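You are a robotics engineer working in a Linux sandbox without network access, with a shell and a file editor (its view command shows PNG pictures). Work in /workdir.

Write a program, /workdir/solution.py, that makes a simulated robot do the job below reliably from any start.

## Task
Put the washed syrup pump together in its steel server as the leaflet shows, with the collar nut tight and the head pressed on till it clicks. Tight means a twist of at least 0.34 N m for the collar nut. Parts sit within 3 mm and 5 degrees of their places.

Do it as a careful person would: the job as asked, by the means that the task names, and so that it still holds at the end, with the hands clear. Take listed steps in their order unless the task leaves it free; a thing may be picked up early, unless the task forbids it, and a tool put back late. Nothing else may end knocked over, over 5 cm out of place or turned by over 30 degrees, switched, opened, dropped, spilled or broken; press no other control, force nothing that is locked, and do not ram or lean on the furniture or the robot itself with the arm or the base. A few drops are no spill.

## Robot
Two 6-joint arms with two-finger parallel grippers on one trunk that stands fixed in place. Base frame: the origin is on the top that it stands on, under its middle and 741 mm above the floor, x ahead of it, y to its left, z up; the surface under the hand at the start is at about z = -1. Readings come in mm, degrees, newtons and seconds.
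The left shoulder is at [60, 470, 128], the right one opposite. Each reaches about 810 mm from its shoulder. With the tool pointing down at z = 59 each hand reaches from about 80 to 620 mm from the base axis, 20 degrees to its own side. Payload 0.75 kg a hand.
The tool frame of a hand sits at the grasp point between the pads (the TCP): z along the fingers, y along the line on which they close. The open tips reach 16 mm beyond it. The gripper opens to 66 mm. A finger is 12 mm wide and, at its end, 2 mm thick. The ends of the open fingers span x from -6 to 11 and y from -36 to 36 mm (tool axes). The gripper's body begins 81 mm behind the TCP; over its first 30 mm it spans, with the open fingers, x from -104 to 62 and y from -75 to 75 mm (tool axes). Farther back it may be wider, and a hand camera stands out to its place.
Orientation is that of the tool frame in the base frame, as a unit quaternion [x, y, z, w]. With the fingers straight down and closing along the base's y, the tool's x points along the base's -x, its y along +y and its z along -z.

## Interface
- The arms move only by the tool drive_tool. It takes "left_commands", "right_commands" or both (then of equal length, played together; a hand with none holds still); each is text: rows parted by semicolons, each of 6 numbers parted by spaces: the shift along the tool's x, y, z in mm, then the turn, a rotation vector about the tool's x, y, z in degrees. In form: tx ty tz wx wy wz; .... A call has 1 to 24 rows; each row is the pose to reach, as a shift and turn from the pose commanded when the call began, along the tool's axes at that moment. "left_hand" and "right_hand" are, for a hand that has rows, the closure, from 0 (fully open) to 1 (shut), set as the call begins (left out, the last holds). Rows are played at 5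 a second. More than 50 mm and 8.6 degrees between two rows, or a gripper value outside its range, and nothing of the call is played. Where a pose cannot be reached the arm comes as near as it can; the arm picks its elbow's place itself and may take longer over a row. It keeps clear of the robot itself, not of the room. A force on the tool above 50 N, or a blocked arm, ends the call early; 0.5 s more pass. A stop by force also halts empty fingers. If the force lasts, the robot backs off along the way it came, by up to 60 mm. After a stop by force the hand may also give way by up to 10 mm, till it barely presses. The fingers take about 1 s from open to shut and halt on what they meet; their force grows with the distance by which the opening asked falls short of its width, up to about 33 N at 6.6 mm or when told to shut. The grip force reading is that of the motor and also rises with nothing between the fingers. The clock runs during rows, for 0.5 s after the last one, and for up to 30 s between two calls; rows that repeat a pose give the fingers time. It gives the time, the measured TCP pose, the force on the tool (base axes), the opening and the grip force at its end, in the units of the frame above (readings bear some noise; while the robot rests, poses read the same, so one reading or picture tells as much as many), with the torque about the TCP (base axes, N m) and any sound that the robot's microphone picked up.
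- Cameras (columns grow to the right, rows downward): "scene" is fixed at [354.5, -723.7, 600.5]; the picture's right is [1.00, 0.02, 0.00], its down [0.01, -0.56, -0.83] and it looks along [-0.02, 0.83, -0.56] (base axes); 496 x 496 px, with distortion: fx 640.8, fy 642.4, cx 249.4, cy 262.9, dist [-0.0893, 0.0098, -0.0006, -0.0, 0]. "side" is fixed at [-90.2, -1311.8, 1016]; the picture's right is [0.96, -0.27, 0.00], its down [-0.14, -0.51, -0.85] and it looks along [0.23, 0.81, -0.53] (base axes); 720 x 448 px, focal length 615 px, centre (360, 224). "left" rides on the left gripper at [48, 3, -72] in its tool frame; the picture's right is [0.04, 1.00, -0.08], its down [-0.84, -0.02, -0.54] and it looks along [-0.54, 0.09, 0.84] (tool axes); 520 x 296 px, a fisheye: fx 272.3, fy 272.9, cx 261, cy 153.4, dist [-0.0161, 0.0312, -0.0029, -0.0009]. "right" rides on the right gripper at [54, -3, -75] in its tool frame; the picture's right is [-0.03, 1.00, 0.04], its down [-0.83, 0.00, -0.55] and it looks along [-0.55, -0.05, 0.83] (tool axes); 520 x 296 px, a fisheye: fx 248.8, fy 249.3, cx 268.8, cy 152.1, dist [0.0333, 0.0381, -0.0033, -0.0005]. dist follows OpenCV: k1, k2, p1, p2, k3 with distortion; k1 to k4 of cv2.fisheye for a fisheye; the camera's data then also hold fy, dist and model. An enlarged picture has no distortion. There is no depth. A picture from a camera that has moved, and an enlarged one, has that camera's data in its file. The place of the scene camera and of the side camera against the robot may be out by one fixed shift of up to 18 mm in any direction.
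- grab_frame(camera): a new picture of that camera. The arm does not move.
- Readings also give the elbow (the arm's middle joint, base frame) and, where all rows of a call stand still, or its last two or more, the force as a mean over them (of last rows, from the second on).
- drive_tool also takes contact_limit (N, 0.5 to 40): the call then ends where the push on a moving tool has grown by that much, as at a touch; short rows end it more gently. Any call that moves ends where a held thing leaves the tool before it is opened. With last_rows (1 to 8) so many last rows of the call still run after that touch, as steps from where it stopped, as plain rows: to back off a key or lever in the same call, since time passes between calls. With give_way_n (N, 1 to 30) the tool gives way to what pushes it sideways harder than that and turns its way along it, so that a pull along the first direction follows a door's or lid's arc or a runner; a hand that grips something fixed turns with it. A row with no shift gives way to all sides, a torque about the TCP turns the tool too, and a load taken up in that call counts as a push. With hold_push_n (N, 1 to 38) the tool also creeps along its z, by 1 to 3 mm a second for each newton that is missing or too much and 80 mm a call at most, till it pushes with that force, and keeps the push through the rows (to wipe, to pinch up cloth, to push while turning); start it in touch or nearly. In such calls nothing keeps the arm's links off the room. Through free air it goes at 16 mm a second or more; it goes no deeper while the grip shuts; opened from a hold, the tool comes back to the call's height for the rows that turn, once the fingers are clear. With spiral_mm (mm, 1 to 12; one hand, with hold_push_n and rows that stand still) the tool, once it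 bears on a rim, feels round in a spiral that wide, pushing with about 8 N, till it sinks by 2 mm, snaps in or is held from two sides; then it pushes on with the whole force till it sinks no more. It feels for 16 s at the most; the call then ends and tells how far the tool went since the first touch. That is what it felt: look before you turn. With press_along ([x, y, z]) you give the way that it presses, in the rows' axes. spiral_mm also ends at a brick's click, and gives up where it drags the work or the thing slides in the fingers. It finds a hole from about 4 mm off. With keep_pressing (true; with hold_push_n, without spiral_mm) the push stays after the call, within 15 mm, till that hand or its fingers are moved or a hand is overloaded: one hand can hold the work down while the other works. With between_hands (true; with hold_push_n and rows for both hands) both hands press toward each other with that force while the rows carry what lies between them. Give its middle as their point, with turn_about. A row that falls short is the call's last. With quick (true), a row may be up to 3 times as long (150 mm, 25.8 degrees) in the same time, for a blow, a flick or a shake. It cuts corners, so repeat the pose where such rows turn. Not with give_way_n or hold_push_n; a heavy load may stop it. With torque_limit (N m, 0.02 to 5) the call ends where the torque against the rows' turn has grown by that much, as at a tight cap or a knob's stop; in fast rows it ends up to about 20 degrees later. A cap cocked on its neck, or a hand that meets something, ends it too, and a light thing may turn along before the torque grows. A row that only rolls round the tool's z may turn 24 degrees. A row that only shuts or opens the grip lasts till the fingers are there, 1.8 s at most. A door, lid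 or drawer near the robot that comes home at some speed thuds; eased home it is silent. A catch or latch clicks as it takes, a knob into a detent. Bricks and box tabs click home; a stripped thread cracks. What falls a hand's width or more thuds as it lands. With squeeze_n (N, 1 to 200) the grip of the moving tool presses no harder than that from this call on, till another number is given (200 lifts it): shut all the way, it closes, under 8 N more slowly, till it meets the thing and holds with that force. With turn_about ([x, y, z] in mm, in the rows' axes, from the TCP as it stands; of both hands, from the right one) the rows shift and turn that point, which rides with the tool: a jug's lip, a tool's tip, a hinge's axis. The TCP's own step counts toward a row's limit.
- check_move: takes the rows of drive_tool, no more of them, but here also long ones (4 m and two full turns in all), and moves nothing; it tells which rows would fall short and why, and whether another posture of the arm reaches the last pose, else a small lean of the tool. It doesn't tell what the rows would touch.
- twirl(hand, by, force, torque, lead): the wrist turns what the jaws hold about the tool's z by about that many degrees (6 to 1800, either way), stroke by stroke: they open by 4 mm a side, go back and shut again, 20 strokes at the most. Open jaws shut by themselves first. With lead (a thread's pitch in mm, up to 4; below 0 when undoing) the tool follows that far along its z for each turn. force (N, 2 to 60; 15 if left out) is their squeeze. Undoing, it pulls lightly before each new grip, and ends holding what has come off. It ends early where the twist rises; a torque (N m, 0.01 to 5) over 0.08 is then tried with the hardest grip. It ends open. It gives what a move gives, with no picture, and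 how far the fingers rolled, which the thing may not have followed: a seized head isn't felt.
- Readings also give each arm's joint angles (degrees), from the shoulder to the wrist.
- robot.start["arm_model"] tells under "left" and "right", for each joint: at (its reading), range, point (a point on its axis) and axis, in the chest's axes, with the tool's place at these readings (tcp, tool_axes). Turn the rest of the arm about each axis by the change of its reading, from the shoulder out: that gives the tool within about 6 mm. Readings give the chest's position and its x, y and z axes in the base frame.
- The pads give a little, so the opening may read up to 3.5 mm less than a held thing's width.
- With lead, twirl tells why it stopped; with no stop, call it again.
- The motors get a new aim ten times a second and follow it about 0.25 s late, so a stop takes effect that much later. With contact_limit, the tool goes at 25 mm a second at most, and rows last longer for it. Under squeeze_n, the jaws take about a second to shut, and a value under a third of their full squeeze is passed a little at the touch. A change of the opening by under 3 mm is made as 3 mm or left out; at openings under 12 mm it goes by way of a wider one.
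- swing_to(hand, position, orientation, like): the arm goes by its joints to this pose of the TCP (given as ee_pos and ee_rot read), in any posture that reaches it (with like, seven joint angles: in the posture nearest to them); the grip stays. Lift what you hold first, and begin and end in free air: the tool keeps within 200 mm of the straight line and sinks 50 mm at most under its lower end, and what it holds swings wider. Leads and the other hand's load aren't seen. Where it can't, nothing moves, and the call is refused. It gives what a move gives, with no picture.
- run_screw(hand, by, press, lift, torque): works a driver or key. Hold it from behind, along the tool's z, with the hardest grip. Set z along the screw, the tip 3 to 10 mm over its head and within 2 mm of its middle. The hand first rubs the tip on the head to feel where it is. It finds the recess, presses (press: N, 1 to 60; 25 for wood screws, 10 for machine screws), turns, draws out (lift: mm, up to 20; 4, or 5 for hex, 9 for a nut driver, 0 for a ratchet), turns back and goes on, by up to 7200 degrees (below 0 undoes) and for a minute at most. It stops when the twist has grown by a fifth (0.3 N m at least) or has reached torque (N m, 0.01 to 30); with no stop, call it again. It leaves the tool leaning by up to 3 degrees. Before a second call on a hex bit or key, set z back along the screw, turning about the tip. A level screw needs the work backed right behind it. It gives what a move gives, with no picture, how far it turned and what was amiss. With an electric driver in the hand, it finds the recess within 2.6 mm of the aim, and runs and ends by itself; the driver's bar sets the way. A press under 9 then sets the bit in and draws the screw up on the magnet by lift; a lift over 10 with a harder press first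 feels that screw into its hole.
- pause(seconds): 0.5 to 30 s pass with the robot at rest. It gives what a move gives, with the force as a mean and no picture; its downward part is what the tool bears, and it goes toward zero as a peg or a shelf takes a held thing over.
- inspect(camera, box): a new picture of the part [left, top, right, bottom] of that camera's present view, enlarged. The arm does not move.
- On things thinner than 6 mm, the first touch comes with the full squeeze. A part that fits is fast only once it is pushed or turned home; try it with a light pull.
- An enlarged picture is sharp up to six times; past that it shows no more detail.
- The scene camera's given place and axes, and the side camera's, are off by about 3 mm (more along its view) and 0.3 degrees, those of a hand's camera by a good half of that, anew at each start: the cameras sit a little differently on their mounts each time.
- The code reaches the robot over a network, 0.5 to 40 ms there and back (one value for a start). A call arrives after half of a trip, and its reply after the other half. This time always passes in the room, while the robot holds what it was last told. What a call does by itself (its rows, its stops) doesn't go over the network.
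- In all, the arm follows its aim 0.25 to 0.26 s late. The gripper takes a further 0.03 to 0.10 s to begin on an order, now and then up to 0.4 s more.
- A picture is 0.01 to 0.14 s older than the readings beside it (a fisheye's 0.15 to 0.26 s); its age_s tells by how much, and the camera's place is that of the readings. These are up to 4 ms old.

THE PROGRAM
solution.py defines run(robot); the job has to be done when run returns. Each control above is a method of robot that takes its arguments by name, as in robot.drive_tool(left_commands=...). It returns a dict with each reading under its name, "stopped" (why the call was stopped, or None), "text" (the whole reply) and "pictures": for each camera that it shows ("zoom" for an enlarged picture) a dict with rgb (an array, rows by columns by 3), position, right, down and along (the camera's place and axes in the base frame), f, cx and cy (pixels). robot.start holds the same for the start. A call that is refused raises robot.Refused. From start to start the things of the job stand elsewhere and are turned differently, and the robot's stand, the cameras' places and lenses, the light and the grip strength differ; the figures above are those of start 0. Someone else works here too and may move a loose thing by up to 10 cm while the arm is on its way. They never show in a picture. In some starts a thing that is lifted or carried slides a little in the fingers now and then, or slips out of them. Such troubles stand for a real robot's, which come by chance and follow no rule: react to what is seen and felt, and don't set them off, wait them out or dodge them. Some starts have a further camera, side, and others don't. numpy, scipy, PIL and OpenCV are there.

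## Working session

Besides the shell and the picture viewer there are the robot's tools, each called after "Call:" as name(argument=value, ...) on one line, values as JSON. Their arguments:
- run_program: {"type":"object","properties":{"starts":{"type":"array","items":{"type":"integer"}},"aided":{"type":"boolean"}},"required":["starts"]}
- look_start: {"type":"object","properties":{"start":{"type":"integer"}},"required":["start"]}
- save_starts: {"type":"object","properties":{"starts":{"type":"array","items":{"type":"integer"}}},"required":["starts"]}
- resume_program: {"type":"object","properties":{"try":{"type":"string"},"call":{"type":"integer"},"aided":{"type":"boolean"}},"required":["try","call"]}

Start 0 reads:
t: 0.0
left_ee_pos: [348.8, 62.1, 245.3]
left_ee_rot: [0.001, 1.0, 0.006, -0.004]
left_force: [0.3, -0.3, -0.4]
left_moment: [-0.02, -0.03, -0.01]
left_opening: 66.0
left_grasp_force: 0.0
left_joint angles: [54.7, 35.4, 0.0, 33.8, 0.1, 111.7, 54.6]
left_elbow: [188.9, 289.0, 338.0]
right_ee_pos: [298.5, -190.9, 288.7]
right_ee_rot: [0.0, 1.0, -0.004, -0.003]
right_force: [0.2, 0.4, -0.1]
right_moment: [0.01, 0.02, -0.02]
right_opening: 66.0
right_grasp_force: 0.1
right_joint angles: [49.5, 3.2, 0.0, 74.4, 0.0, 103.0, 49.4]
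right_elbow: [109.0, -412.0, 424.1]
chest position: [-0.1, -0.1, 128.0]
chest axes: [[1.0, -0.0003, 0.0], [0.0003, 1.0, 0.0], [0.0, 0.0, 1.0]]
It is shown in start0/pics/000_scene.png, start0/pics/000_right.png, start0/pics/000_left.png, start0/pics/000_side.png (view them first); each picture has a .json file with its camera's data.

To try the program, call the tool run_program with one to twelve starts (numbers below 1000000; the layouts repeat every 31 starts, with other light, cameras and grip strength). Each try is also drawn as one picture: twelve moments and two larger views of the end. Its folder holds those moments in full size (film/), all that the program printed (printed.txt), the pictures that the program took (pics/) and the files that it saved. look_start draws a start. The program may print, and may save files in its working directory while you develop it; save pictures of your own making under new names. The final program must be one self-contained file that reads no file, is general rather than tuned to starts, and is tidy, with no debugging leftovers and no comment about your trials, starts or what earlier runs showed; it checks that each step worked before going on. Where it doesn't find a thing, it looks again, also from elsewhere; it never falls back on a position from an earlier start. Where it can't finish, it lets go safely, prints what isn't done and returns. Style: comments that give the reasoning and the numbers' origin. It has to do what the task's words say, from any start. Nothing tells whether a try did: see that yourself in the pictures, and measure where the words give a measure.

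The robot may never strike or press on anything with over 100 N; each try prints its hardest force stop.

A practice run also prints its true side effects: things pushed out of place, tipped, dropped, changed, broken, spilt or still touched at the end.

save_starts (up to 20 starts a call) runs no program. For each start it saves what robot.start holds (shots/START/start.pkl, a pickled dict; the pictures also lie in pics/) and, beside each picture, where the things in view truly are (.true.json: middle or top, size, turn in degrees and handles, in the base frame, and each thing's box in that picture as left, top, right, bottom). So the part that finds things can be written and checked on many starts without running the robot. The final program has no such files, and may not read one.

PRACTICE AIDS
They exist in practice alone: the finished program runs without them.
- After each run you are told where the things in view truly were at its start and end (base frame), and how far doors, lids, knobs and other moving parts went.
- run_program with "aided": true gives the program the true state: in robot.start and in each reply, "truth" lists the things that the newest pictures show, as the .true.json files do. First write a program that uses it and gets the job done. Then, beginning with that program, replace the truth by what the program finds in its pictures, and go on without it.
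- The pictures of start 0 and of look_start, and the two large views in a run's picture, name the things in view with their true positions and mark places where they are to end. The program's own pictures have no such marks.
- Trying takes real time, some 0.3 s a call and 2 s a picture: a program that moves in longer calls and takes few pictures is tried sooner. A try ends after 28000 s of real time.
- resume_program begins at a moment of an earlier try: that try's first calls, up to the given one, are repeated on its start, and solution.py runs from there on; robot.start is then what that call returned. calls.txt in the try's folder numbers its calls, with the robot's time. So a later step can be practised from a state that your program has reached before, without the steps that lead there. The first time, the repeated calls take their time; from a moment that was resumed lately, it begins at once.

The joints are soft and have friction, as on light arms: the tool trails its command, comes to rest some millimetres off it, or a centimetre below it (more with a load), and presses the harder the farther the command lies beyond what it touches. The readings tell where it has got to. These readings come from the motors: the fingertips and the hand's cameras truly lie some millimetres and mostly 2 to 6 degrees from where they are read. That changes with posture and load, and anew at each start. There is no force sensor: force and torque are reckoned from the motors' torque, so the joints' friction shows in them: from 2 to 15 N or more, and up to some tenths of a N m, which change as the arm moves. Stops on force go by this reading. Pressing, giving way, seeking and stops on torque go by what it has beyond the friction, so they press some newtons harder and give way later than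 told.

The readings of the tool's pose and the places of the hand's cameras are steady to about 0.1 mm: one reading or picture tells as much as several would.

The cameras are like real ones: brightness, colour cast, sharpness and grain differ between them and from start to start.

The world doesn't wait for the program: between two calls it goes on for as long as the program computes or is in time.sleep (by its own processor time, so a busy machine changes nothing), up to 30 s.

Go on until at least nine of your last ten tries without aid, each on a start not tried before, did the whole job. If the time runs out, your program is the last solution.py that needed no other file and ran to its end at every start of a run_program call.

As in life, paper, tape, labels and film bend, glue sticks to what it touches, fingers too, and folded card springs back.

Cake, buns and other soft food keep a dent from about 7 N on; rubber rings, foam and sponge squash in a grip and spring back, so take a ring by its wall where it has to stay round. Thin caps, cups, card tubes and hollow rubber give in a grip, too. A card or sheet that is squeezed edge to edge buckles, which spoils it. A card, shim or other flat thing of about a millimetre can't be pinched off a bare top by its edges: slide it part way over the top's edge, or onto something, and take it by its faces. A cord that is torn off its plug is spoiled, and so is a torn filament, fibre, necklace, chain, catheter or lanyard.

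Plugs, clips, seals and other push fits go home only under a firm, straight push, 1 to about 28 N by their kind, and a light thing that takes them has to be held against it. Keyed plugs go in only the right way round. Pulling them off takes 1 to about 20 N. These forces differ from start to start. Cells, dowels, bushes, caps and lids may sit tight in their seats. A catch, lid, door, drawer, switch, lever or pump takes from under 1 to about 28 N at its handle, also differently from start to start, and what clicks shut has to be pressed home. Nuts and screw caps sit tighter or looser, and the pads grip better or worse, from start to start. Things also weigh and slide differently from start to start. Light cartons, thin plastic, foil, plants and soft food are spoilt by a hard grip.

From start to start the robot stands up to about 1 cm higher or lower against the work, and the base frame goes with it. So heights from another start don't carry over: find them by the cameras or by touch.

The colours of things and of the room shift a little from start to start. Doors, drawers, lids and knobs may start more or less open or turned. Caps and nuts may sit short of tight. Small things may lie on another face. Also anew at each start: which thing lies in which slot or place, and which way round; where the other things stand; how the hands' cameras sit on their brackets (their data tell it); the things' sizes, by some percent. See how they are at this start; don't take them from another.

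```bash
cd /workdir; ls -laR . | head -60; for f in start0/pics/*.json; do echo $f; cat $f; echo; done; nproc; free -g; python3 -V
```

```text
.:
total 16
drwxr-xr-x  4 agent agent 4096 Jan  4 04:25 .
drwxr-xr-x 22 root  root  4096 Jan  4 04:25 ..
drwxr-xr-x  2 agent agent 4096 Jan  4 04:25 pics
drwxr-xr-x  3 agent agent 4096 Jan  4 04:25 start0

./pics:
total 8
drwxr-xr-x 2 agent agent 4096 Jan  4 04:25 .
drwxr-xr-x 4 agent agent 4096 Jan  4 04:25 ..

./start0:
total 12
drwxr-xr-x 3 agent agent 4096 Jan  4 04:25 .
drwxr-xr-x 4 agent agent 4096 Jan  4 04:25 ..
drwxr-xr-x 2 agent agent 4096 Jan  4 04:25 pics

./start0/pics:
total 1388
drwxr-xr-x 2 agent agent   4096 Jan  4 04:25 .
drwxr-xr-x 3 agent agent   4096 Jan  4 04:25 ..
-rw-r--r-- 1 agent agent    272 Jan  1  1970 000_left.json
-rw-r--r-- 1 agent agent 224339 Jan  1  1970 000_left.png
-rw-r--r-- 1 agent agent    270 Jan  1  1970 000_right.json
-rw-r--r-- 1 agent agent 229282 Jan  1  1970 000_right.png
-rw-r--r-- 1 agent agent    270 Jan  1  1970 000_scene.json
-rw-r--r-- 1 agent agent 362846 Jan  1  1970 000_scene.png
-rw-r--r-- 1 agent agent    198 Jan  1  1970 000_side.json
-rw-r--r-- 1 agent agent 573951 Jan  1  1970 000_side.png
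start0/pics/000_left.json
{"position": [300.5, 64.4, 318.0], "right": [-0.0339, 0.9947, 0.097], "down": [0.8472, -0.0229, 0.5308], "along": [0.5303, 0.1001, -0.8419], "f": 272.3, "cx": 261.0, "cy": 153.4, "fy": 272.9, "dist": [-0.0161, 0.0312, -0.0029, -0.0009], "model": "fisheye", "age_s": 0.178}
start0/pics/000_right.json
{"position": [245.9, -192.9, 363.7], "right": [0.03, 0.9982, -0.0509], "down": [0.8354, 0.003, 0.5497], "along": [0.5489, -0.059, -0.8337], "f": 248.8, "cx": 268.8, "cy": 152.1, "fy": 249.3, "dist": [0.0333, 0.0381, -0.0033, -0.0005], "model": "fisheye", "age_s": 0.183}
start0/pics/000_scene.json
{"position": [354.5, -723.7, 600.5], "right": [0.9997, 0.0248, 0.0], "down": [0.0138, -0.5577, -0.83], "along": [-0.0206, 0.8297, -0.5578], "f": 640.8, "cx": 249.4, "cy": 262.9, "fy": 642.4, "dist": [-0.0893, 0.0098, -0.0006, -0.0, 0], "model": "radial", "age_s": 0.045}
start0/pics/000_side.json
{"position": [-90.2, -1311.8, 1016.0], "right": [0.9631, -0.2691, 0.0], "down": [-0.1435, -0.5136, -0.8459], "along": [0.2276, 0.8147, -0.5333], "f": 615.4, "cx": 360.0, "cy": 224.0, "age_s": 0.038}
2
               total        used        free      shared  buff/cache   available
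Mem:               3           0           3           0           0           3
Swap:              0           0           0
Python 3.13.15
```

View /workdir/start0/pics/000_scene.png

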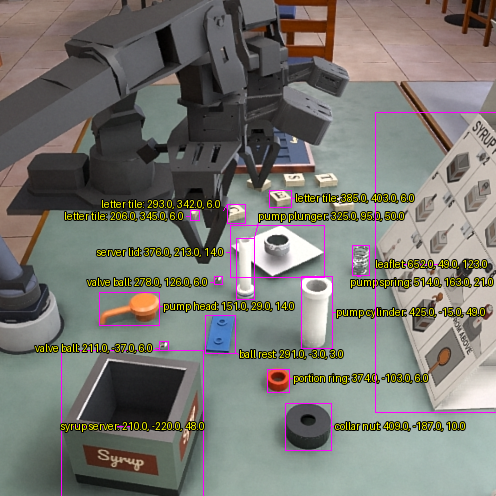

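View /workdir/start0/pics/000_right.png

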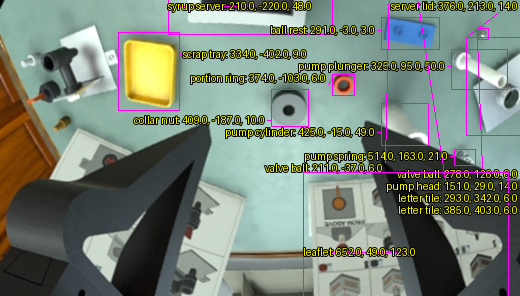

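View /workdir/start0/pics/000_left.png

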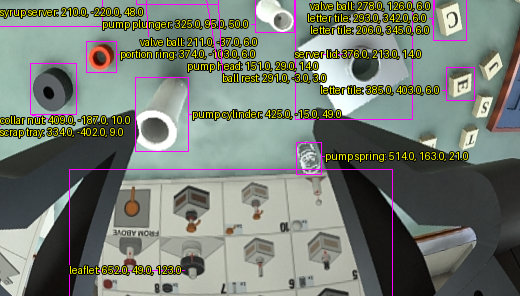

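View /workdir/start0/pics/000_side.png

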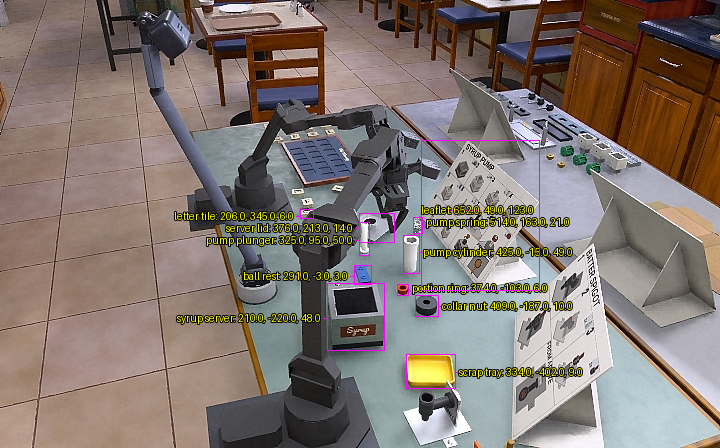

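Call:
save_starts(starts=[0,1,2,3,4,5,6,7,8,9,10,11,12,13,14,15,16,17,18,19])

```text
shots/0: start.pkl, pics/000_scene.true.json, pics/000_right.true.json, pics/000_left.true.json, pics/000_side.true.json
shots/1: start.pkl, pics/000_scene.true.json, pics/000_right.true.json, pics/000_left.true.json, pics/000_side.true.json
shots/2: start.pkl, pics/000_scene.true.json, pics/000_right.true.json, pics/000_left.true.json, pics/000_side.true.json
shots/3: start.pkl, pics/000_scene.true.json, pics/000_right.true.json, pics/000_left.true.json, pics/000_side.true.json
shots/4: start.pkl, pics/000_scene.true.json, pics/000_right.true.json, pics/000_left.true.json, pics/000_side.true.json
shots/5: start.pkl, pics/000_scene.true.json, pics/000_right.true.json, pics/000_left.true.json, pics/000_side.true.json
shots/6: start.pkl, pics/000_scene.true.json, pics/000_right.true.json, pics/000_left.true.json, pics/000_side.true.json
shots/7: start.pkl, pics/000_scene.true.json, pics/000_right.true.json, pics/000_left.true.json, pics/000_side.true.json
shots/8: start.pkl, pics/000_scene.true.json, pics/000_right.true.json, pics/000_left.true.json, pics/000_side.true.json
shots/9: start.pkl, pics/000_scene.true.json, pics/000_right.true.json, pics/000_left.true.json, pics/000_side.true.json
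shots/10: start.pkl, pics/000_scene.true.json, pics/000_right.true.json, pics/000_left.true.json, pics/000_side.true.json
shots/11: start.pkl, pics/000_scene.true.json, pics/000_right.true.json, pics/000_left.true.json, pics/000_side.true.json
shots/12: start.pkl, pics/000_scene.true.json, pics/000_right.true.json, pics/000_left.true.json, pics/000_side.true.json
shots/13: start.pkl, pics/000_scene.true.json, pics/000_right.true.json, pics/000_left.true.json, pics/000_side.true.json
shots/14: start.pkl, 
shots/15: start.pkl, pics/000_scene.true.json, pics/000_right.true.json, pics/000_left.true.json, pics/000_side.true.json
shots/16: start.pkl, pics/000_scene.true.json, pics/000_right.true.json, pics/000_left.true.json, pics/000_side.true.json
shots/17: start.pkl, pics/000_scene.true.json, pics/000_right.true.json, pics/000_left.true.json, pics/000_side.true.json
shots/18: start.pkl, pics/000_scene.true.json, pics/000_right.true.json, pics/000_left.true.json, pics/000_side.true.json
shots/19: start.pkl, pics/000_scene.true.json, pics/000_right.true.json, pics/000_left.true.json, pics/000_side.true.json
```

```bash
cd /workdir; ls -R shots | head -40; ls pics | head -30; pip list 2>/dev/null
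```

```text
shots:
0
1
10
11
12
13
14
15
16
17
18
19
2
3
4
5
6
7
8
9

shots/0:
pics
start.pkl

shots/0/pics:
000_left.json
000_left.png
000_left.true.json
000_right.json
000_right.png
000_right.true.json
000_scene.json
000_scene.png
000_scene.true.json
000_side.json
000_side.png
000_side.true.json
```

```bash
cd /workdir; cat shots/0/pics/000_scene.true.json; echo; ls shots/14/pics; python3 -c "
import pickle
d=pickle.load(open('shots/0/start.pkl','rb'))
for k,v in d.items():
    if k=='pictures':
        for c,p in v.items(): print(c,{a:(b if a!='rgb' else b.shape) for a,b in p.items()})
    else: print(k,':',v)
"; python3 -c "
import numpy,scipy,cv2,PIL;print(numpy.__version__,scipy.__version__,cv2.__version__,PIL.__version__)"; python3 -c "import matplotlib" ; python3 -c "import torch"; python3 -c "import sklearn"; python3 -c "import numba"; which gcc g++ cc
```

```text
{"time_s": 0.0, "things": [{"name": "syrup server", "centre": [210.0, -220.0, 48.0], "size": [121.0, 121.0, 98.0], "yaw": 171.0, "tilt": 0, "foot_top_z": [-1.0, 97.0], "box": [61, 350, 203, 499]}, {"name": "server lid", "centre": [376.0, 213.0, 14.0], "size": [115.0, 115.0, 30.0], "yaw": 129.0, "tilt": 0, "foot_top_z": [-1.0, 29.0], "box": [230, 225, 324, 277]}, {"name": "pump cylinder", "centre": [425.0, -15.0, 49.0], "size": [43.0, 43.0, 100.0], "yaw": 98.0, "tilt": 0, "foot_top_z": [-1.0, 99.0], "box": [301, 276, 332, 348]}, {"name": "valve ball", "centre": [278.0, 126.0, 6.0], "size": [13.0, 13.0, 13.0], "yaw": 143.0, "tilt": 0, "foot_top_z": [-1.0, 12.0], "box": [214, 276, 222, 284]}, {"name": "pump spring", "centre": [514.0, 163.0, 21.0], "size": [25.0, 24.0, 43.0], "yaw": 98.0, "tilt": 0, "foot_top_z": [-1.0, 42.0], "box": [352, 245, 369, 275]}, {"name": "pump plunger", "centre": [325.0, 95.0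, 50.0], "size": [27.0, 27.0, 102.0], "yaw": 1.0, "tilt": 0, "foot_top_z": [-1.0, 101.0], "box": [236, 238, 254, 299]}, {"name": "portion ring", "centre": [374.0, -103.0, 6.0], "size": [29.0, 29.0, 14.0], "yaw": -32.0, "tilt": 0, "foot_top_z": [-1.0, 13.0], "box": [267, 369, 289, 392]}, {"name": "valve ball", "centre": [211.0, -37.0, 6.0], "size": [13.0, 13.0, 13.0], "yaw": 92.0, "tilt": 0, "foot_top_z": [-1.0, 12.0], "box": [159, 341, 168, 350]}, {"name": "collar nut", "centre": [409.0, -187.0, 10.0], "size": [55.0, 55.0, 23.0], "yaw": -19.0, "tilt": 0, "foot_top_z": [-1.0, 22.0], "box": [285, 403, 331, 450]}, {"name": "pump head", "centre": [151.0, 29.0, 14.0], "size": [45.0, 93.0, 29.0], "yaw": -66.0, "tilt": 0, "foot_top_z": [-1.0, 29.0], "box": [99, 292, 159, 325]}, {"name": "ball rest", "centre": [291.0, -3.0, 3.0], "size": [79.0, 33.0, 8.0], "yaw": -94.0, "tilt": 0, "foot_top_z": [-1.0, 7.0], "box": [205, 315, 235, 353]}, {"name": "leaflet", "centre": [652.0, 49.0, 123.0], "size": [391.0, 179.0, 247.0], "yaw": -87.0, "tilt": 0, "foot_top_z": [-1.0, 246.0], "box": [375, 112, 516, 412]}, {"name": "scrap tray", "centre": [334.0, -402.0, 9.0], "size": [85.0, 103.0, 20.0], "yaw": -107.0, "tilt": 0, "foot_top_z": [-1.0, 20.0]}, {"name": "letter tile", "centre": [293.0, 342.0, 6.0], "size": [31.0, 39.0, 14.0], "yaw": -58.0, "tilt": 0, "foot_top_z": [-1.0, 13.0], "box": [227, 204, 245, 223]}, {"name": "letter tile", "centre": [206.0, 345.0, 6.0], "size": [31.0, 39.0, 14.0], "yaw": -100.0, "tilt": 0, "foot_top_z": [-1.0, 13.0], "box": [190, 210, 199, 220]}, {"name": "letter tile", "centre": [385.0, 403.0, 6.0], "size": [31.0, 39.0, 14.0], "yaw": 25.0, "tilt": 0, "foot_top_z": [-1.0, 13.0], "box": [269, 190, 291, 207]}]}
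000_left.json
000_left.png
000_right.json
000_right.png
000_scene.json
000_scene.png
000_side.json
000_side.png
stopped : None
text : t: 0.0
left_ee_pos: [348.8, 62.1, 245.3]
left_ee_rot: [0.001, 1.0, 0.006, -0.004]
left_force: [0.3, -0.3, -0.4]
left_moment: [-0.02, -0.03, -0.01]
left_opening: 66.0
left_grasp_force: 0.0
left_joint angles: [54.7, 35.4, 0.0, 33.8, 0.1, 111.7, 54.6]
left_elbow: [188.9, 289.0, 338.0]
right_ee_pos: [298.5, -190.9, 288.7]
right_ee_rot: [0.0, 1.0, -0.004, -0.003]
right_force: [0.2, 0.4, -0.1]
right_moment: [0.01, 0.02, -0.02]
right_opening: 66.0
right_grasp_force: 0.1
right_joint angles: [49.5, 3.2, 0.0, 74.4, 0.0, 103.0, 49.4]
right_elbow: [109.0, -412.0, 424.1]
chest position: [-0.1, -0.1, 128.0]
chest axes: [[1.0, -0.0003, 0.0], [0.0003, 1.0, 0.0], [0.0, 0.0, 1.0]]
t : 0.0
left_ee_pos : [348.8, 62.1, 245.3]
left_ee_rot : [0.001, 1.0, 0.006, -0.004]
left_force : [0.3, -0.3, -0.4]
left_moment : [-0.02, -0.03, -0.01]
left_opening : 66.0
left_grasp_force : 0.0
left_joint angles : [54.7, 35.4, 0.0, 33.8, 0.1, 111.7, 54.6]
left_elbow : [188.9, 289.0, 338.0]
right_ee_pos : [298.5, -190.9, 288.7]
right_ee_rot : [0.0, 1.0, -0.004, -0.003]
right_force : [0.2, 0.4, -0.1]
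right_moment : [0.01, 0.02, -0.02]
right_opening : 66.0
right_grasp_force : 0.1
right_joint angles : [49.5, 3.2, 0.0, 74.4, 0.0, 103.0, 49.4]
right_elbow : [109.0, -412.0, 424.1]
chest position : [-0.1, -0.1, 128.0]
chest axes : [[1.0, -0.0003, 0.0], [0.0003, 1.0, 0.0], [0.0, 0.0, 1.0]]
scene {'position': array([ 354.5, -723.7,  600.5]), 'right': array([0.9997, 0.0248, 0.    ]), 'down': array([ 0.0138, -0.5577, -0.83  ]), 'along': array([-0.0206,  0.8297, -0.5578]), 'f': 640.8, 'cx': 249.4, 'cy': 262.9, 'fy': 642.4, 'dist': array([-0.0893,  0.0098, -0.0006, -0.    ,  0.    ]), 'model': 'radial', 'age_s': 0.045, 'rgb': (496, 496, 3)}
right {'position': array([ 245.9, -192.9,  363.7]), 'right': array([ 0.03  ,  0.9982, -0.0509]), 'down': array([0.8354, 0.003 , 0.5497]), 'along': array([ 0.5489, -0.059 , -0.8337]), 'f': 248.8, 'cx': 268.8, 'cy': 152.1, 'fy': 249.3, 'dist': array([ 0.0333,  0.0381, -0.0033, -0.0005]), 'model': 'fisheye', 'age_s': 0.183, 'rgb': (296, 520, 3)}
left {'position': array([300.5,  64.4, 318. ]), 'right': array([-0.0339,  0.9947,  0.097 ]), 'down': array([ 0.8472, -0.0229,  0.5308]), 'along': array([ 0.5303,  0.1001, -0.8419]), 'f': 272.3, 'cx': 261.0, 'cy': 153.4, 'fy': 272.9, 'dist': array([-0.0161,  0.0312, -0.0029, -0.0009]), 'model': 'fisheye', 'age_s': 0.178, 'rgb': (296, 520, 3)}
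side {'position': array([  -90.2, -1311.8,  1016. ]), 'right': array([ 0.9631, -0.2691,  0.    ]), 'down': array([-0.1435, -0.5136, -0.8459]), 'along': array([ 0.2276,  0.8147, -0.5333]), 'f': 615.4, 'cx': 360.0, 'cy': 224.0, 'age_s': 0.038, 'rgb': (448, 720, 3)}
arm_model : {'left': {'at': [54.67, 35.37, 0.0, 33.78, 0.05, 111.68, 54.56], 'range': [[-175.0, 175.0], [-104.0, 70.0], [0.0, 0.0], [2.0, 178.0], [-175.0, 175.0], [-105.0, 126.0], [-175.0, 175.0]], 'point': [[60.0, 470.0, -48.0], [60.0, 470.0, 0.0], [60.0, 470.0, 0.0], [188.5, 288.7, 210.2], [296.6, 136.2, 281.3], [350.6, 60.0, 316.9], [349.7, 61.2, 212.2]], 'axis': [[0.0, 0.0, -1.0], [0.8158, 0.5783, 0.0], [0.0, 0.0, 0.0], [0.8158, 0.5783, 0.0], [-0.5404, 0.7624, -0.3558], [0.816, 0.578, -0.0009], [0.0091, -0.0114, 0.9999]], 'slides': [False, False, False, False, False, False, False], 'tcp': [348.9, 62.2, 117.2], 'tool_axes': [[-1.0, 0.0014, 0.0084], [0.0015, 0.9999, 0.0114], [-0.0083, 0.0114, -0.9999]]}, 'right': {'at': [49.46, 3.22, 0.0, 74.42, 0.01, 103.04, 49.36], 'range': [[-175.0, 175.0], [-104.0, 70.0], [0.0, 0.0], [2.0, 178.0], [-175.0, 175.0], [-105.0, 126.0], [-175.0, 175.0]], 'point': [[60.0, -470.0, -48.0], [60.0, -470.0, 0.0], [60.0, -470.0, 0.0], [109.6, -412.0, 296.2], [236.6, -263.6, 339.0], [300.1, -189.3, 360.5], [299.3, -190.2, 255.7]], 'axis': [[0.0, 0.0, 1.0], [-0.7599, 0.65, 0.0], [0.0, 0.0, 0.0], [-0.7599, 0.65, 0.0], [0.6349, 0.7423, 0.2141], [-0.76, 0.65, 0.0002], [-0.0078, -0.0088, -0.9999]], 'slides': [False, False, False, False, False, False, False], 'tcp': [298.6, -191.1, 160.7], 'tool_axes': [[-1.0, -0.0009, 0.007], [-0.0009, 1.0, -0.0088], [-0.007, -0.0088, -0.9999]]}}
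2.3.5 1.16.1 4.12.0 12.3.0Traceback (most recent call last):
  File "<string>", line 1, in <module>
    import matplotlib
ModuleNotFoundError: No module named 'matplotlib'
Traceback (most recent call last):
  File "<string>", line 1, in <module>
    import torch
ModuleNotFoundError: No module named 'torch'
Traceback (most recent call last):
  File "<string>", line 1, in <module>
    import sklearn
ModuleNotFoundError: No module named 'sklearn'
Traceback (most recent call last):
  File "<string>", line 1, in <module>
    import numba
ModuleNotFoundError: No module named 'numba'
which: no gcc in (/usr/local/sbin:/usr/local/bin:/usr/sbin:/usr/bin:/sbin:/bin)
which: no g++ in (/usr/local/sbin:/usr/local/bin:/usr/sbin:/usr/bin:/sbin:/bin)
which: no cc in (/usr/local/sbin:/usr/local/bin:/usr/sbin:/usr/bin:/sbin:/bin)
```

```bash
cd /workdir; cat > solution.py <<'E'
import numpy as np
from PIL import Image
def run(robot):
    def z(cam,box,name):
        r=robot.inspect(camera=cam,box=box)
        print(name,r['text'])
        p=r['pictures']['zoom']
        print({k:(v if k!='rgb' else v.shape) for k,v in p.items()})
        Image.fromarray(p['rgb']).save(name+'.png')
    z('scene',[40,330,220,496],'a1')
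    z('scene',[220,200,340,320],'a2')
    z('scene',[260,340,350,460],'a3')
    z('scene',[90,270,250,370],'a4')
    z('scene',[280,230,400,360],'a5')
    # look at leaflet with the left hand camera
    r=robot.check_move(left_commands="0 0 0 0 -40 0")
    print(r['text'])
    r=robot.drive_tool(left_commands=";".join(f"{5*i} 0 0 0 {-8*i} 0" for i in range(1,6)))
    print(r['text'],r['pictures'].keys())
    r=robot.grab_frame(camera='left')
    print(r['text'])
    z('left',[0,0,520,296],'b0')
E
```

```text
(no output)
```

Call:
run_program(starts=[0], aided=true)

```text
start 0: the program ran to its end; ended at 2 s after 9 calls; force stops 0; side effects: none; picture: runs/002_start0/film.png
truly, at the start (base frame, mm): syrup server middle [210.0, -220.0, 48.0], turned 171.0 degrees; server lid middle [376.0, 213.0, 14.0], turned 129.0 degrees; pump cylinder middle [425.0, -15.0, 49.0], turned 98.0 degrees; valve ball middle [278.0, 126.0, 6.0], turned 143.0 degrees; pump spring middle [514.0, 163.0, 21.0], turned 98.0 degrees; pump plunger middle [325.0, 95.0, 50.0], turned 1.0 degrees; portion ring middle [374.0, -103.0, 6.0], turned -32.0 degrees; valve ball middle [211.0, -37.0, 6.0], turned 92.0 degrees; collar nut middle [409.0, -187.0, 10.0], turned -19.0 degrees; pump head middle [151.0, 29.0, 14.0], turned -66.0 degrees; ball rest middle [291.0, -3.0, 3.0], turned -94.0 degrees; leaflet middle [652.0, 49.0, 123.0], turned -87.0 degrees; scrap tray middle [334.0, -402.0, 9.0], turned -107.0 degrees; letter tile middle [293.0, 342.0, 6.0], turned -58.0 degrees; letter tile middle [206.0, 345.0, 6.0], turned -100.0 degrees; letter tile middle [385.0, 403.0, 6.0], turned 25.0 degrees
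truly, at the end (base frame, mm): syrup server middle [210.0, -220.0, 48.0], turned 171.0 degrees; server lid middle [376.0, 213.0, 14.0], turned 129.0 degrees; pump cylinder middle [425.0, -15.0, 49.0], turned 98.0 degrees; valve ball middle [278.0, 126.0, 6.0], turned 143.0 degrees; pump spring middle [514.0, 163.0, 21.0], turned 98.0 degrees; pump plunger middle [325.0, 95.0, 50.0], turned 1.0 degrees; portion ring middle [374.0, -103.0, 6.0], turned -32.0 degrees; valve ball middle [211.0, -37.0, 6.0], turned 92.0 degrees; collar nut middle [409.0, -187.0, 10.0], turned -19.0 degrees; pump head middle [151.0, 29.0, 14.0], turned -66.0 degrees; ball rest middle [291.0, -3.0, 3.0], turned -94.0 degrees; scrap tray middle [334.0, -402.0, 9.0], turned -107.0 degrees; leaflet middle [652.0, 49.0, 123.0], turned -87.0 degrees; letter tile middle [293.0, 342.0, 6.0], turned -58.0 degrees; letter tile middle [206.0, 345.0, 6.0], turned -100.0 degrees; letter tile middle [385.0, 403.0, 6.0], turned 25.0 degrees
00.5]), 'right': array([0.9997, 0.0248, 0.    ]), 'down': array([ 0.0138, -0.5577, -0.83  ]), 'along': array([-0.0206,  0.8297, -0.5578]), 'f': 1721.2, 'cx': 574.9, 'cy': -161.5, 'age_s': 0.041, 'rgb': (496, 496, 3)}
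a2 4.13 times; it has an f, cx and cy of its own
{'position': array([ 354.5, -723.7,  600.5]), 'right': array([0.9997, 0.0248, 0.    ]), 'down': array([ 0.0138, -0.5577, -0.83  ]), 'along': array([-0.0206,  0.8297, -0.5578]), 'f': 2643.5, 'cx': 121.3, 'cy': 259.7, 'age_s': 0.025, 'rgb': (496, 496, 3)}
a3 4.07 times; it has an f, cx and cy of its own
{'position': array([ 354.5, -723.7,  600.5]), 'right': array([0.9997, 0.0248, 0.    ]), 'down': array([ 0.0138, -0.5577, -0.83  ]), 'along': array([-0.0206,  0.8297, -0.5578]), 'f': 2609.6, 'cx': 19.2, 'cy': -313.8, 'age_s': 0.041, 'rgb': (496, 496, 3)}
a4 3.07 times; it has an f, cx and cy of its own
{'position': array([ 354.5, -723.7,  600.5]), 'right': array([0.9997, 0.0248, 0.    ]), 'down': array([ 0.0138, -0.5577, -0.83  ]), 'along': array([-0.0206,  0.8297, -0.5578]), 'f': 1970.2, 'cx': 494.0, 'cy': 71.4, 'age_s': 0.024, 'rgb': (496, 496, 3)}
a5 3.80 times; it has an f, cx and cy of its own
{'position': array([ 354.5, -723.7,  600.5]), 'right': array([0.9997, 0.0248, 0.    ]), 'down': array([ 0.0138, -0.5577, -0.83  ]), 'along': array([-0.0206,  0.8297, -0.5578]), 'f': 2433.8, 'cx': -98.3, 'cy': 125.2, 'age_s': 0.04, 'rgb': (496, 496, 3)}
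every row is in reach
t: 2.3
left_ee_pos: [325.0, 59.9, 235.9]
left_ee_rot: [0.004, 0.944, 0.017, 0.331]
left_force: [1.6, -6.4, 1.1]
left_moment: [0.11, 0.01, 0.06]
left_opening: 66.0
left_grasp_force: 0.0
left_joint angles: [71.3, 15.8, 0.0, 75.9, -37.7, 78.7, 75.1]
left_elbow: [104.1, 338.0, 400.8]
right_ee_pos: [298.2, -190.4, 288.7]
right_ee_rot: [-0.001, 1.0, -0.003, -0.004]
right_force: [1.7, 1.7, 2.7]
right_moment: [-0.09, 0.02, 0.01]
right_opening: 66.0
right_grasp_force: 0.1
right_joint angles: [49.4, 3.2, 0.0, 74.4, 0.2, 103.0, 49.4]
right_elbow: [109.9, -412.1, 424.0]
left joints allow a turn about the tool's z of: [250.0, -100.0]
chest position: [-0.1, -0.1, 128.0]
chest axes: [[1.0, 0.0, 0.0], [0.0, 1.0, 0.0], [0.0, 0.0, 1.0]] dict_keys([])
taken
b0 0.58 times; it has an f, cx and cy of its own
{'position': array([241.2,  61.4, 261.9]), 'right': array([-0.0841,  0.9934,  0.0779]), 'down': array([ 0.3227, -0.0468,  0.9453]), 'along': array([ 0.9428,  0.1047, -0.3165]), 'f': 158.0, 'cx': 261.8, 'cy': 267.0, 'age_s': 0.164, 'rgb': (520, 520, 3)}
```

```bash
cd /workdir; ls -R runs/002_start0; cat runs/002_start0/calls.txt; cd runs/002_start0; python3 -c "
from PIL import Image
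ims=[Image.open(f'a{i}.png') for i in range(1,6)]+[Image.open('b0.png')]
W=Image.new('RGB',(1560,1040))
for i,m in enumerate(ims): W.paste(m,((i%3)*520,(i//3)*520))
W.save('/workdir/m.png')"
```

```text
runs/002_start0:
a1.png
a2.png
a3.png
a4.png
a5.png
b0.png
calls.txt
film
film.png
pics
printed.txt
solution.py

runs/002_start0/film:
00_0s.png
01_0s.png
02_0s.png
03_0s.png
04_0s.png
05_0s.png
06_2s.png
07_2s.png
08_2s.png
09_2s.png
10_2s.png
11_2s.png

runs/002_start0/pics:
000_left.json
000_left.png
000_right.json
000_right.png
000_scene.json
000_scene.png
000_side.json
000_side.png
001_zoom.json
001_zoom.png
002_zoom.json
002_zoom.png
003_zoom.json
003_zoom.png
004_zoom.json
004_zoom.png
005_zoom.json
005_zoom.png
008_left.json
008_left.png
009_zoom.json
009_zoom.png
1 0.0 s inspect
2 0.2 s inspect
3 0.3 s inspect
4 0.5 s inspect
5 0.6 s inspect
6 0.8 s check_move
7 2.3 s drive_tool
8 2.3 s grab_frame
9 2.3 s inspect
```

View /workdir/m.png

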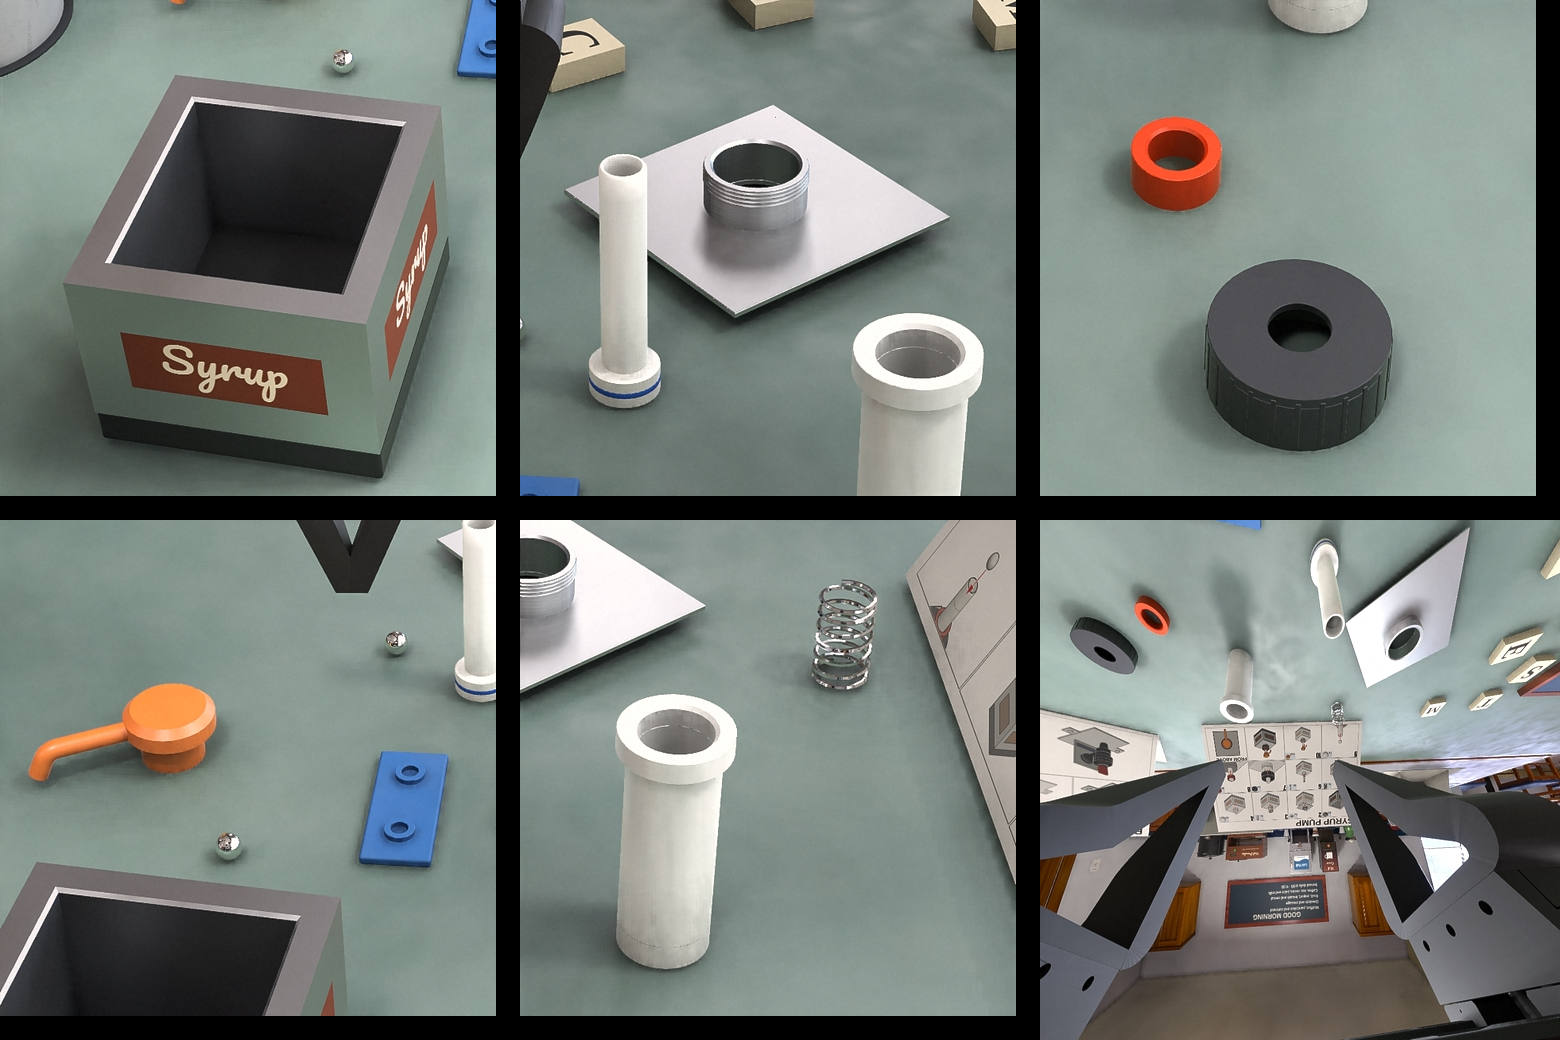

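View /workdir/runs/002_start0/film.png

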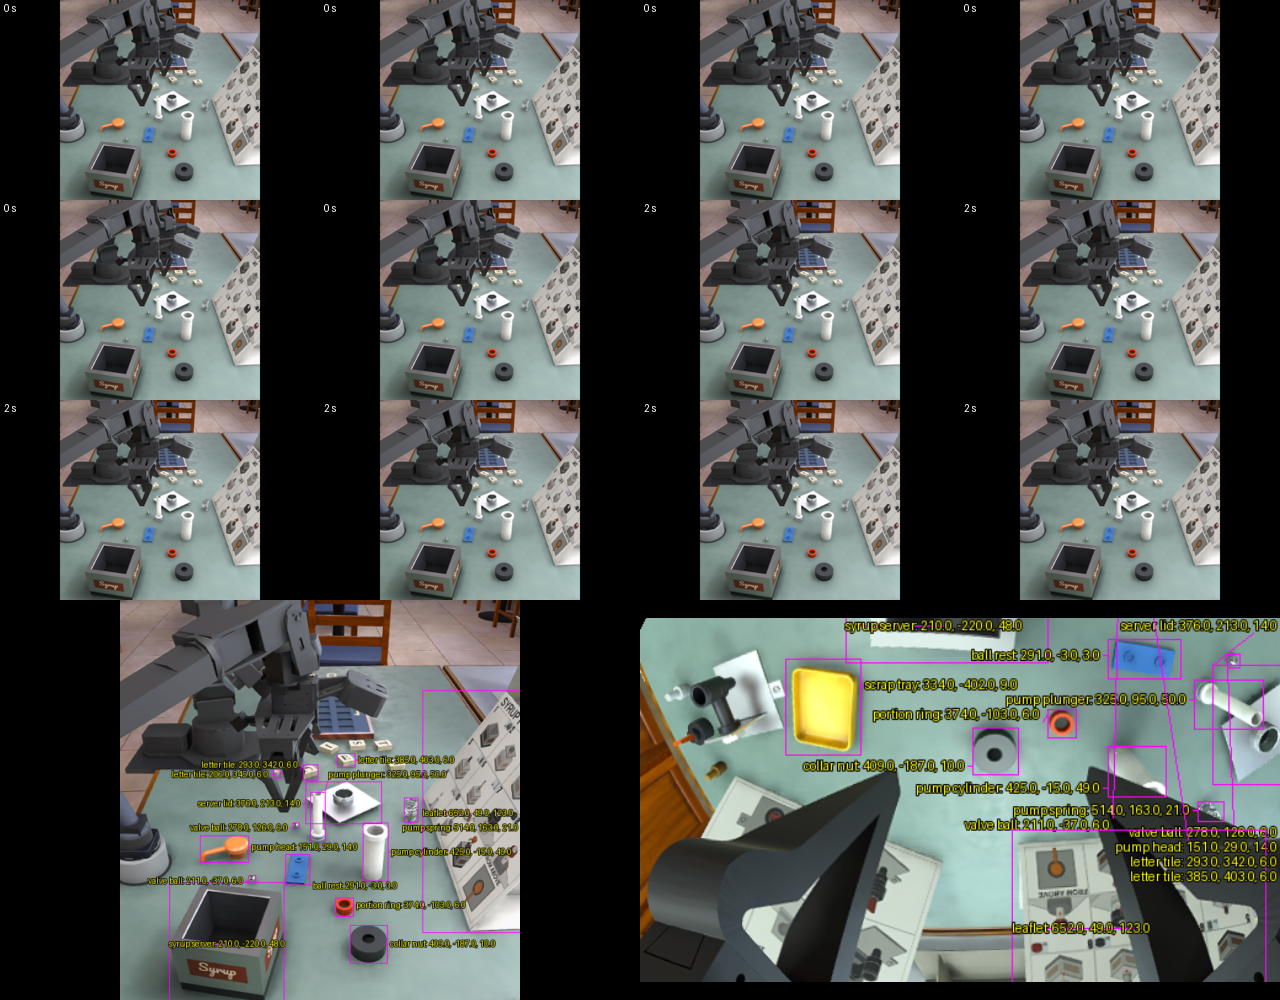

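```bash
cd /workdir; cat > solution.py <<'E'
import numpy as np
from PIL import Image
from scipy.spatial.transform import Rotation as Ro
def run(robot):
    def z(cam,box,name):
        r=robot.inspect(camera=cam,box=box)
        p=r['pictures']['zoom']
        Image.fromarray(p['rgb']).save(name+'.png')
        return p
    def proj(p,P):
        import cv2
        R=np.array([p['right'],p['down'],p['along']])
        X=(R@(P-p['position']))
        K=np.array([[p['f'],0,p['cx']],[0,p['fy'],p['cy']],[0,0,1]])
        return cv2.fisheye.distortPoints((X[:2]/X[2]).reshape(1,1,2),K,np.array(p['dist'])).ravel()
    R=Ro.from_euler('y',-75,degrees=True)*Ro.from_quat([0,1,0,0])
    r=robot.swing_to(hand='left',position=[400,50,330],orientation=list(R.as_quat()))
    print(r['text'])
    r=robot.grab_frame(camera='left')
    p=r['pictures']['left']
    R=Ro.from_euler('y',-60,degrees=True)*Ro.from_euler('z',180,degrees=True)*Ro.from_quat([0,1,0,0])
    try:
        r=robot.swing_to(hand='left',position=[440,50,230],orientation=list(R.as_quat()))
        print(r['text'])
    except Exception as e: print(e)
    R=Ro.from_euler('y',-85,degrees=True)*Ro.from_euler('z',180,degrees=True)*Ro.from_quat([0,1,0,0])
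    try:
        r=robot.swing_to(hand='left',position=[440,50,260],orientation=list(R.as_quat()))
        print(r['text'])
    except Exception as e: print(e)
    r=robot.grab_frame(camera='left')
    p=r['pictures']['left']
    k=0
    for j,(x,zz) in enumerate([(675,185),(632,120),(590,50)]):
        for i,y in enumerate([195,100,2,-95]):
            u=proj(p,np.array([x+ (49-y)*0.05,y,zz]))
            b=[int(u[0]-55),int(u[1]-55),int(u[0]+55),int(u[1]+55)]
            b=[max(0,b[0]),max(0,b[1]),min(520,b[2]),min(296,b[3])]
            print(b)
            try: z('left',b,f'c{k}')
            except Exception as e: print(e)
            k+=1
E
```

```text
(no output)
```

Call:
run_program(starts=[0], aided=true)

```text
start 0: the program ran to its end; ended at 8 s after 17 calls; force stops 0; side effects: none; picture: runs/003_start0/film.png
truly, at the start (base frame, mm): syrup server middle [210.0, -220.0, 48.0], turned 171.0 degrees; server lid middle [376.0, 213.0, 14.0], turned 129.0 degrees; pump cylinder middle [425.0, -15.0, 49.0], turned 98.0 degrees; valve ball middle [278.0, 126.0, 6.0], turned 143.0 degrees; pump spring middle [514.0, 163.0, 21.0], turned 98.0 degrees; pump plunger middle [325.0, 95.0, 50.0], turned 1.0 degrees; portion ring middle [374.0, -103.0, 6.0], turned -32.0 degrees; valve ball middle [211.0, -37.0, 6.0], turned 92.0 degrees; collar nut middle [409.0, -187.0, 10.0], turned -19.0 degrees; pump head middle [151.0, 29.0, 14.0], turned -66.0 degrees; ball rest middle [291.0, -3.0, 3.0], turned -94.0 degrees; leaflet middle [652.0, 49.0, 123.0], turned -87.0 degrees; scrap tray middle [334.0, -402.0, 9.0], turned -107.0 degrees; letter tile middle [293.0, 342.0, 6.0], turned -58.0 degrees; letter tile middle [206.0,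 345.0, 6.0], turned -100.0 degrees; letter tile middle [385.0, 403.0, 6.0], turned 25.0 degrees
truly, at the end (base frame, mm): syrup server middle [210.0, -220.0, 48.0], turned 171.0 degrees; server lid middle [376.0, 213.0, 14.0], turned 129.0 degrees; pump cylinder middle [425.0, -15.0, 49.0], turned 98.0 degrees; valve ball middle [278.0, 126.0, 6.0], turned 143.0 degrees; pump spring middle [514.0, 163.0, 21.0], turned 98.0 degrees; pump plunger middle [325.0, 95.0, 50.0], turned 1.0 degrees; portion ring middle [374.0, -103.0, 6.0], turned -32.0 degrees; valve ball middle [211.0, -37.0, 6.0], turned 92.0 degrees; collar nut middle [409.0, -187.0, 10.0], turned -19.0 degrees; pump head middle [151.0, 29.0, 14.0], turned -66.0 degrees; leaflet middle [652.0, 49.0, 123.0], turned -87.0 degrees; ball rest middle [291.0, -3.0, 3.0], turned -94.0 degrees; scrap tray middle [334.0, -402.0, 9.0], turned -107.0 degrees; letter tile middle [293.0, 342.0, 6.0], turned -58.0 degrees; letter tile middle [505.0, 380.0, 6.0], turned -75.0 degrees
t: 2.2
left_ee_pos: [403.2, 43.9, 305.4]
left_ee_rot: [0.01, 0.802, 0.021, 0.597]
left_force: [1.8, -6.7, 0.6]
left_moment: [0.06, -0.01, 0.12]
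left_opening: 66.0
left_grasp_force: 0.0
left_joint angles: [70.6, 19.8, 0.0, 75.5, -74.1, 71.1, 87.2]
left_elbow: [112.1, 321.0, 389.8]
right_ee_pos: [298.2, -190.5, 288.7]
right_ee_rot: [-0.001, 1.0, -0.003, -0.004]
right_force: [1.7, 1.7, 2.7]
right_moment: [-0.09, 0.02, 0.01]
right_opening: 66.0
right_grasp_force: 0.1
right_joint angles: [49.4, 3.2, 0.0, 74.4, 0.2, 103.0, 49.4]
right_elbow: [109.9, -412.1, 424.0]
chest position: [-0.1, -0.1, 128.0]
chest axes: [[1.0, 0.0, 0.0], [0.0, 1.0, 0.0], [0.0, 0.0, 1.0]]
t: 5.2
left_ee_pos: [438.4, 50.0, 225.1]
left_ee_rot: [0.869, 0.0, 0.496, -0.003]
left_force: [-1.4, 1.6, 0.2]
left_moment: [0.05, -0.01, 0.13]
left_opening: 66.0
left_grasp_force: 0.1
left_joint angles: [63.9, 23.4, 0.0, 76.7, -60.7, 62.8, -94.7]
left_elbow: [137.0, 314.0, 379.9]
right_ee_pos: [298.2, -190.5, 288.7]
right_ee_rot: [-0.001, 1.0, -0.003, -0.004]
right_force: [1.0, 0.5, 2.1]
right_moment: [-0.09, 0.06, -0.06]
right_opening: 66.0
right_grasp_force: 0.1
right_joint angles: [49.4, 3.2, 0.0, 74.4, 0.2, 103.0, 49.4]
right_elbow: [109.9, -412.1, 424.0]
chest position: [-0.1, -0.1, 128.0]
chest axes: [[1.0, 0.0, 0.0], [0.0, 1.0, 0.0], [0.0, 0.0, 1.0]]
t: 6.6
left_ee_pos: [440.9, 50.0, 255.5]
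left_ee_rot: [0.742, 0.0, 0.67, 0.0]
left_force: [1.2, -0.1, 2.3]
left_moment: [-0.03, 0.09, -0.15]
left_opening: 66.0
left_grasp_force: 0.1
left_joint angles: [66.6, 23.9, 0.0, 86.0, -92.5, 66.1, -70.8]
left_elbow: [129.9, 308.0, 378.0]
right_ee_pos: [298.2, -190.5, 288.7]
right_ee_rot: [-0.001, 1.0, -0.003, -0.004]
right_force: [1.0, 1.4, 0.8]
right_moment: [-0.07, 0.01, -0.01]
right_opening: 66.0
right_grasp_force: 0.1
right_joint angles: [49.4, 3.2, 0.0, 74.4, 0.2, 103.0, 49.4]
right_elbow: [109.9, -412.1, 424.0]
chest position: [-0.1, -0.1, 128.0]
chest axes: [[1.0, 0.0, 0.0], [0.0, 1.0, 0.0], [0.0, 0.0, 1.0]]
[62, 32, 172, 142]
[136, 26, 246, 136]
[218, 24, 328, 134]
[291, 26, 401, 136]
[62, 96, 172, 206]
[136, 92, 246, 202]
[219, 89, 329, 199]
[292, 86, 402, 196]
[68, 159, 178, 269]
[140, 158, 250, 268]
[218, 154, 328, 264]
[289, 147, 399, 257]
```

```bash
cd /workdir; cat > mont.py <<'E'
import sys
from PIL import Image, ImageDraw
def mont(files,cols,out='/workdir/m.png',size=None,label=False):
    ims=[Image.open(f).convert('RGB') if isinstance(f,str) else Image.fromarray(f) for f in files]
    if size: ims=[m.resize((size,int(m.height*size/m.width)),Image.LANCZOS) for m in ims]
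    w=max(m.width for m in ims);h=max(m.height for m in ims)
    W=Image.new('RGB',(w*cols,h*((len(ims)+cols-1)//cols)))
    d=ImageDraw.Draw(W)
    for i,m in enumerate(ims):
        W.paste(m,((i%cols)*w,(i//cols)*h))
        if label: d.text(((i%cols)*w+3,(i//cols)*h+3),label[i] if isinstance(label,list) else files[i][-40:],fill=(255,255,0))
    W.save(out)
if __name__=='__main__':
    mont(sys.argv[3:],int(sys.argv[1]),size=int(sys.argv[2]) or None,label=True)
E
python3 -c "
from mont import mont
mont([f'runs/003_start0/c{i}.png' for i in range(12)],4,size=480)"
```

```text
(no output)
```

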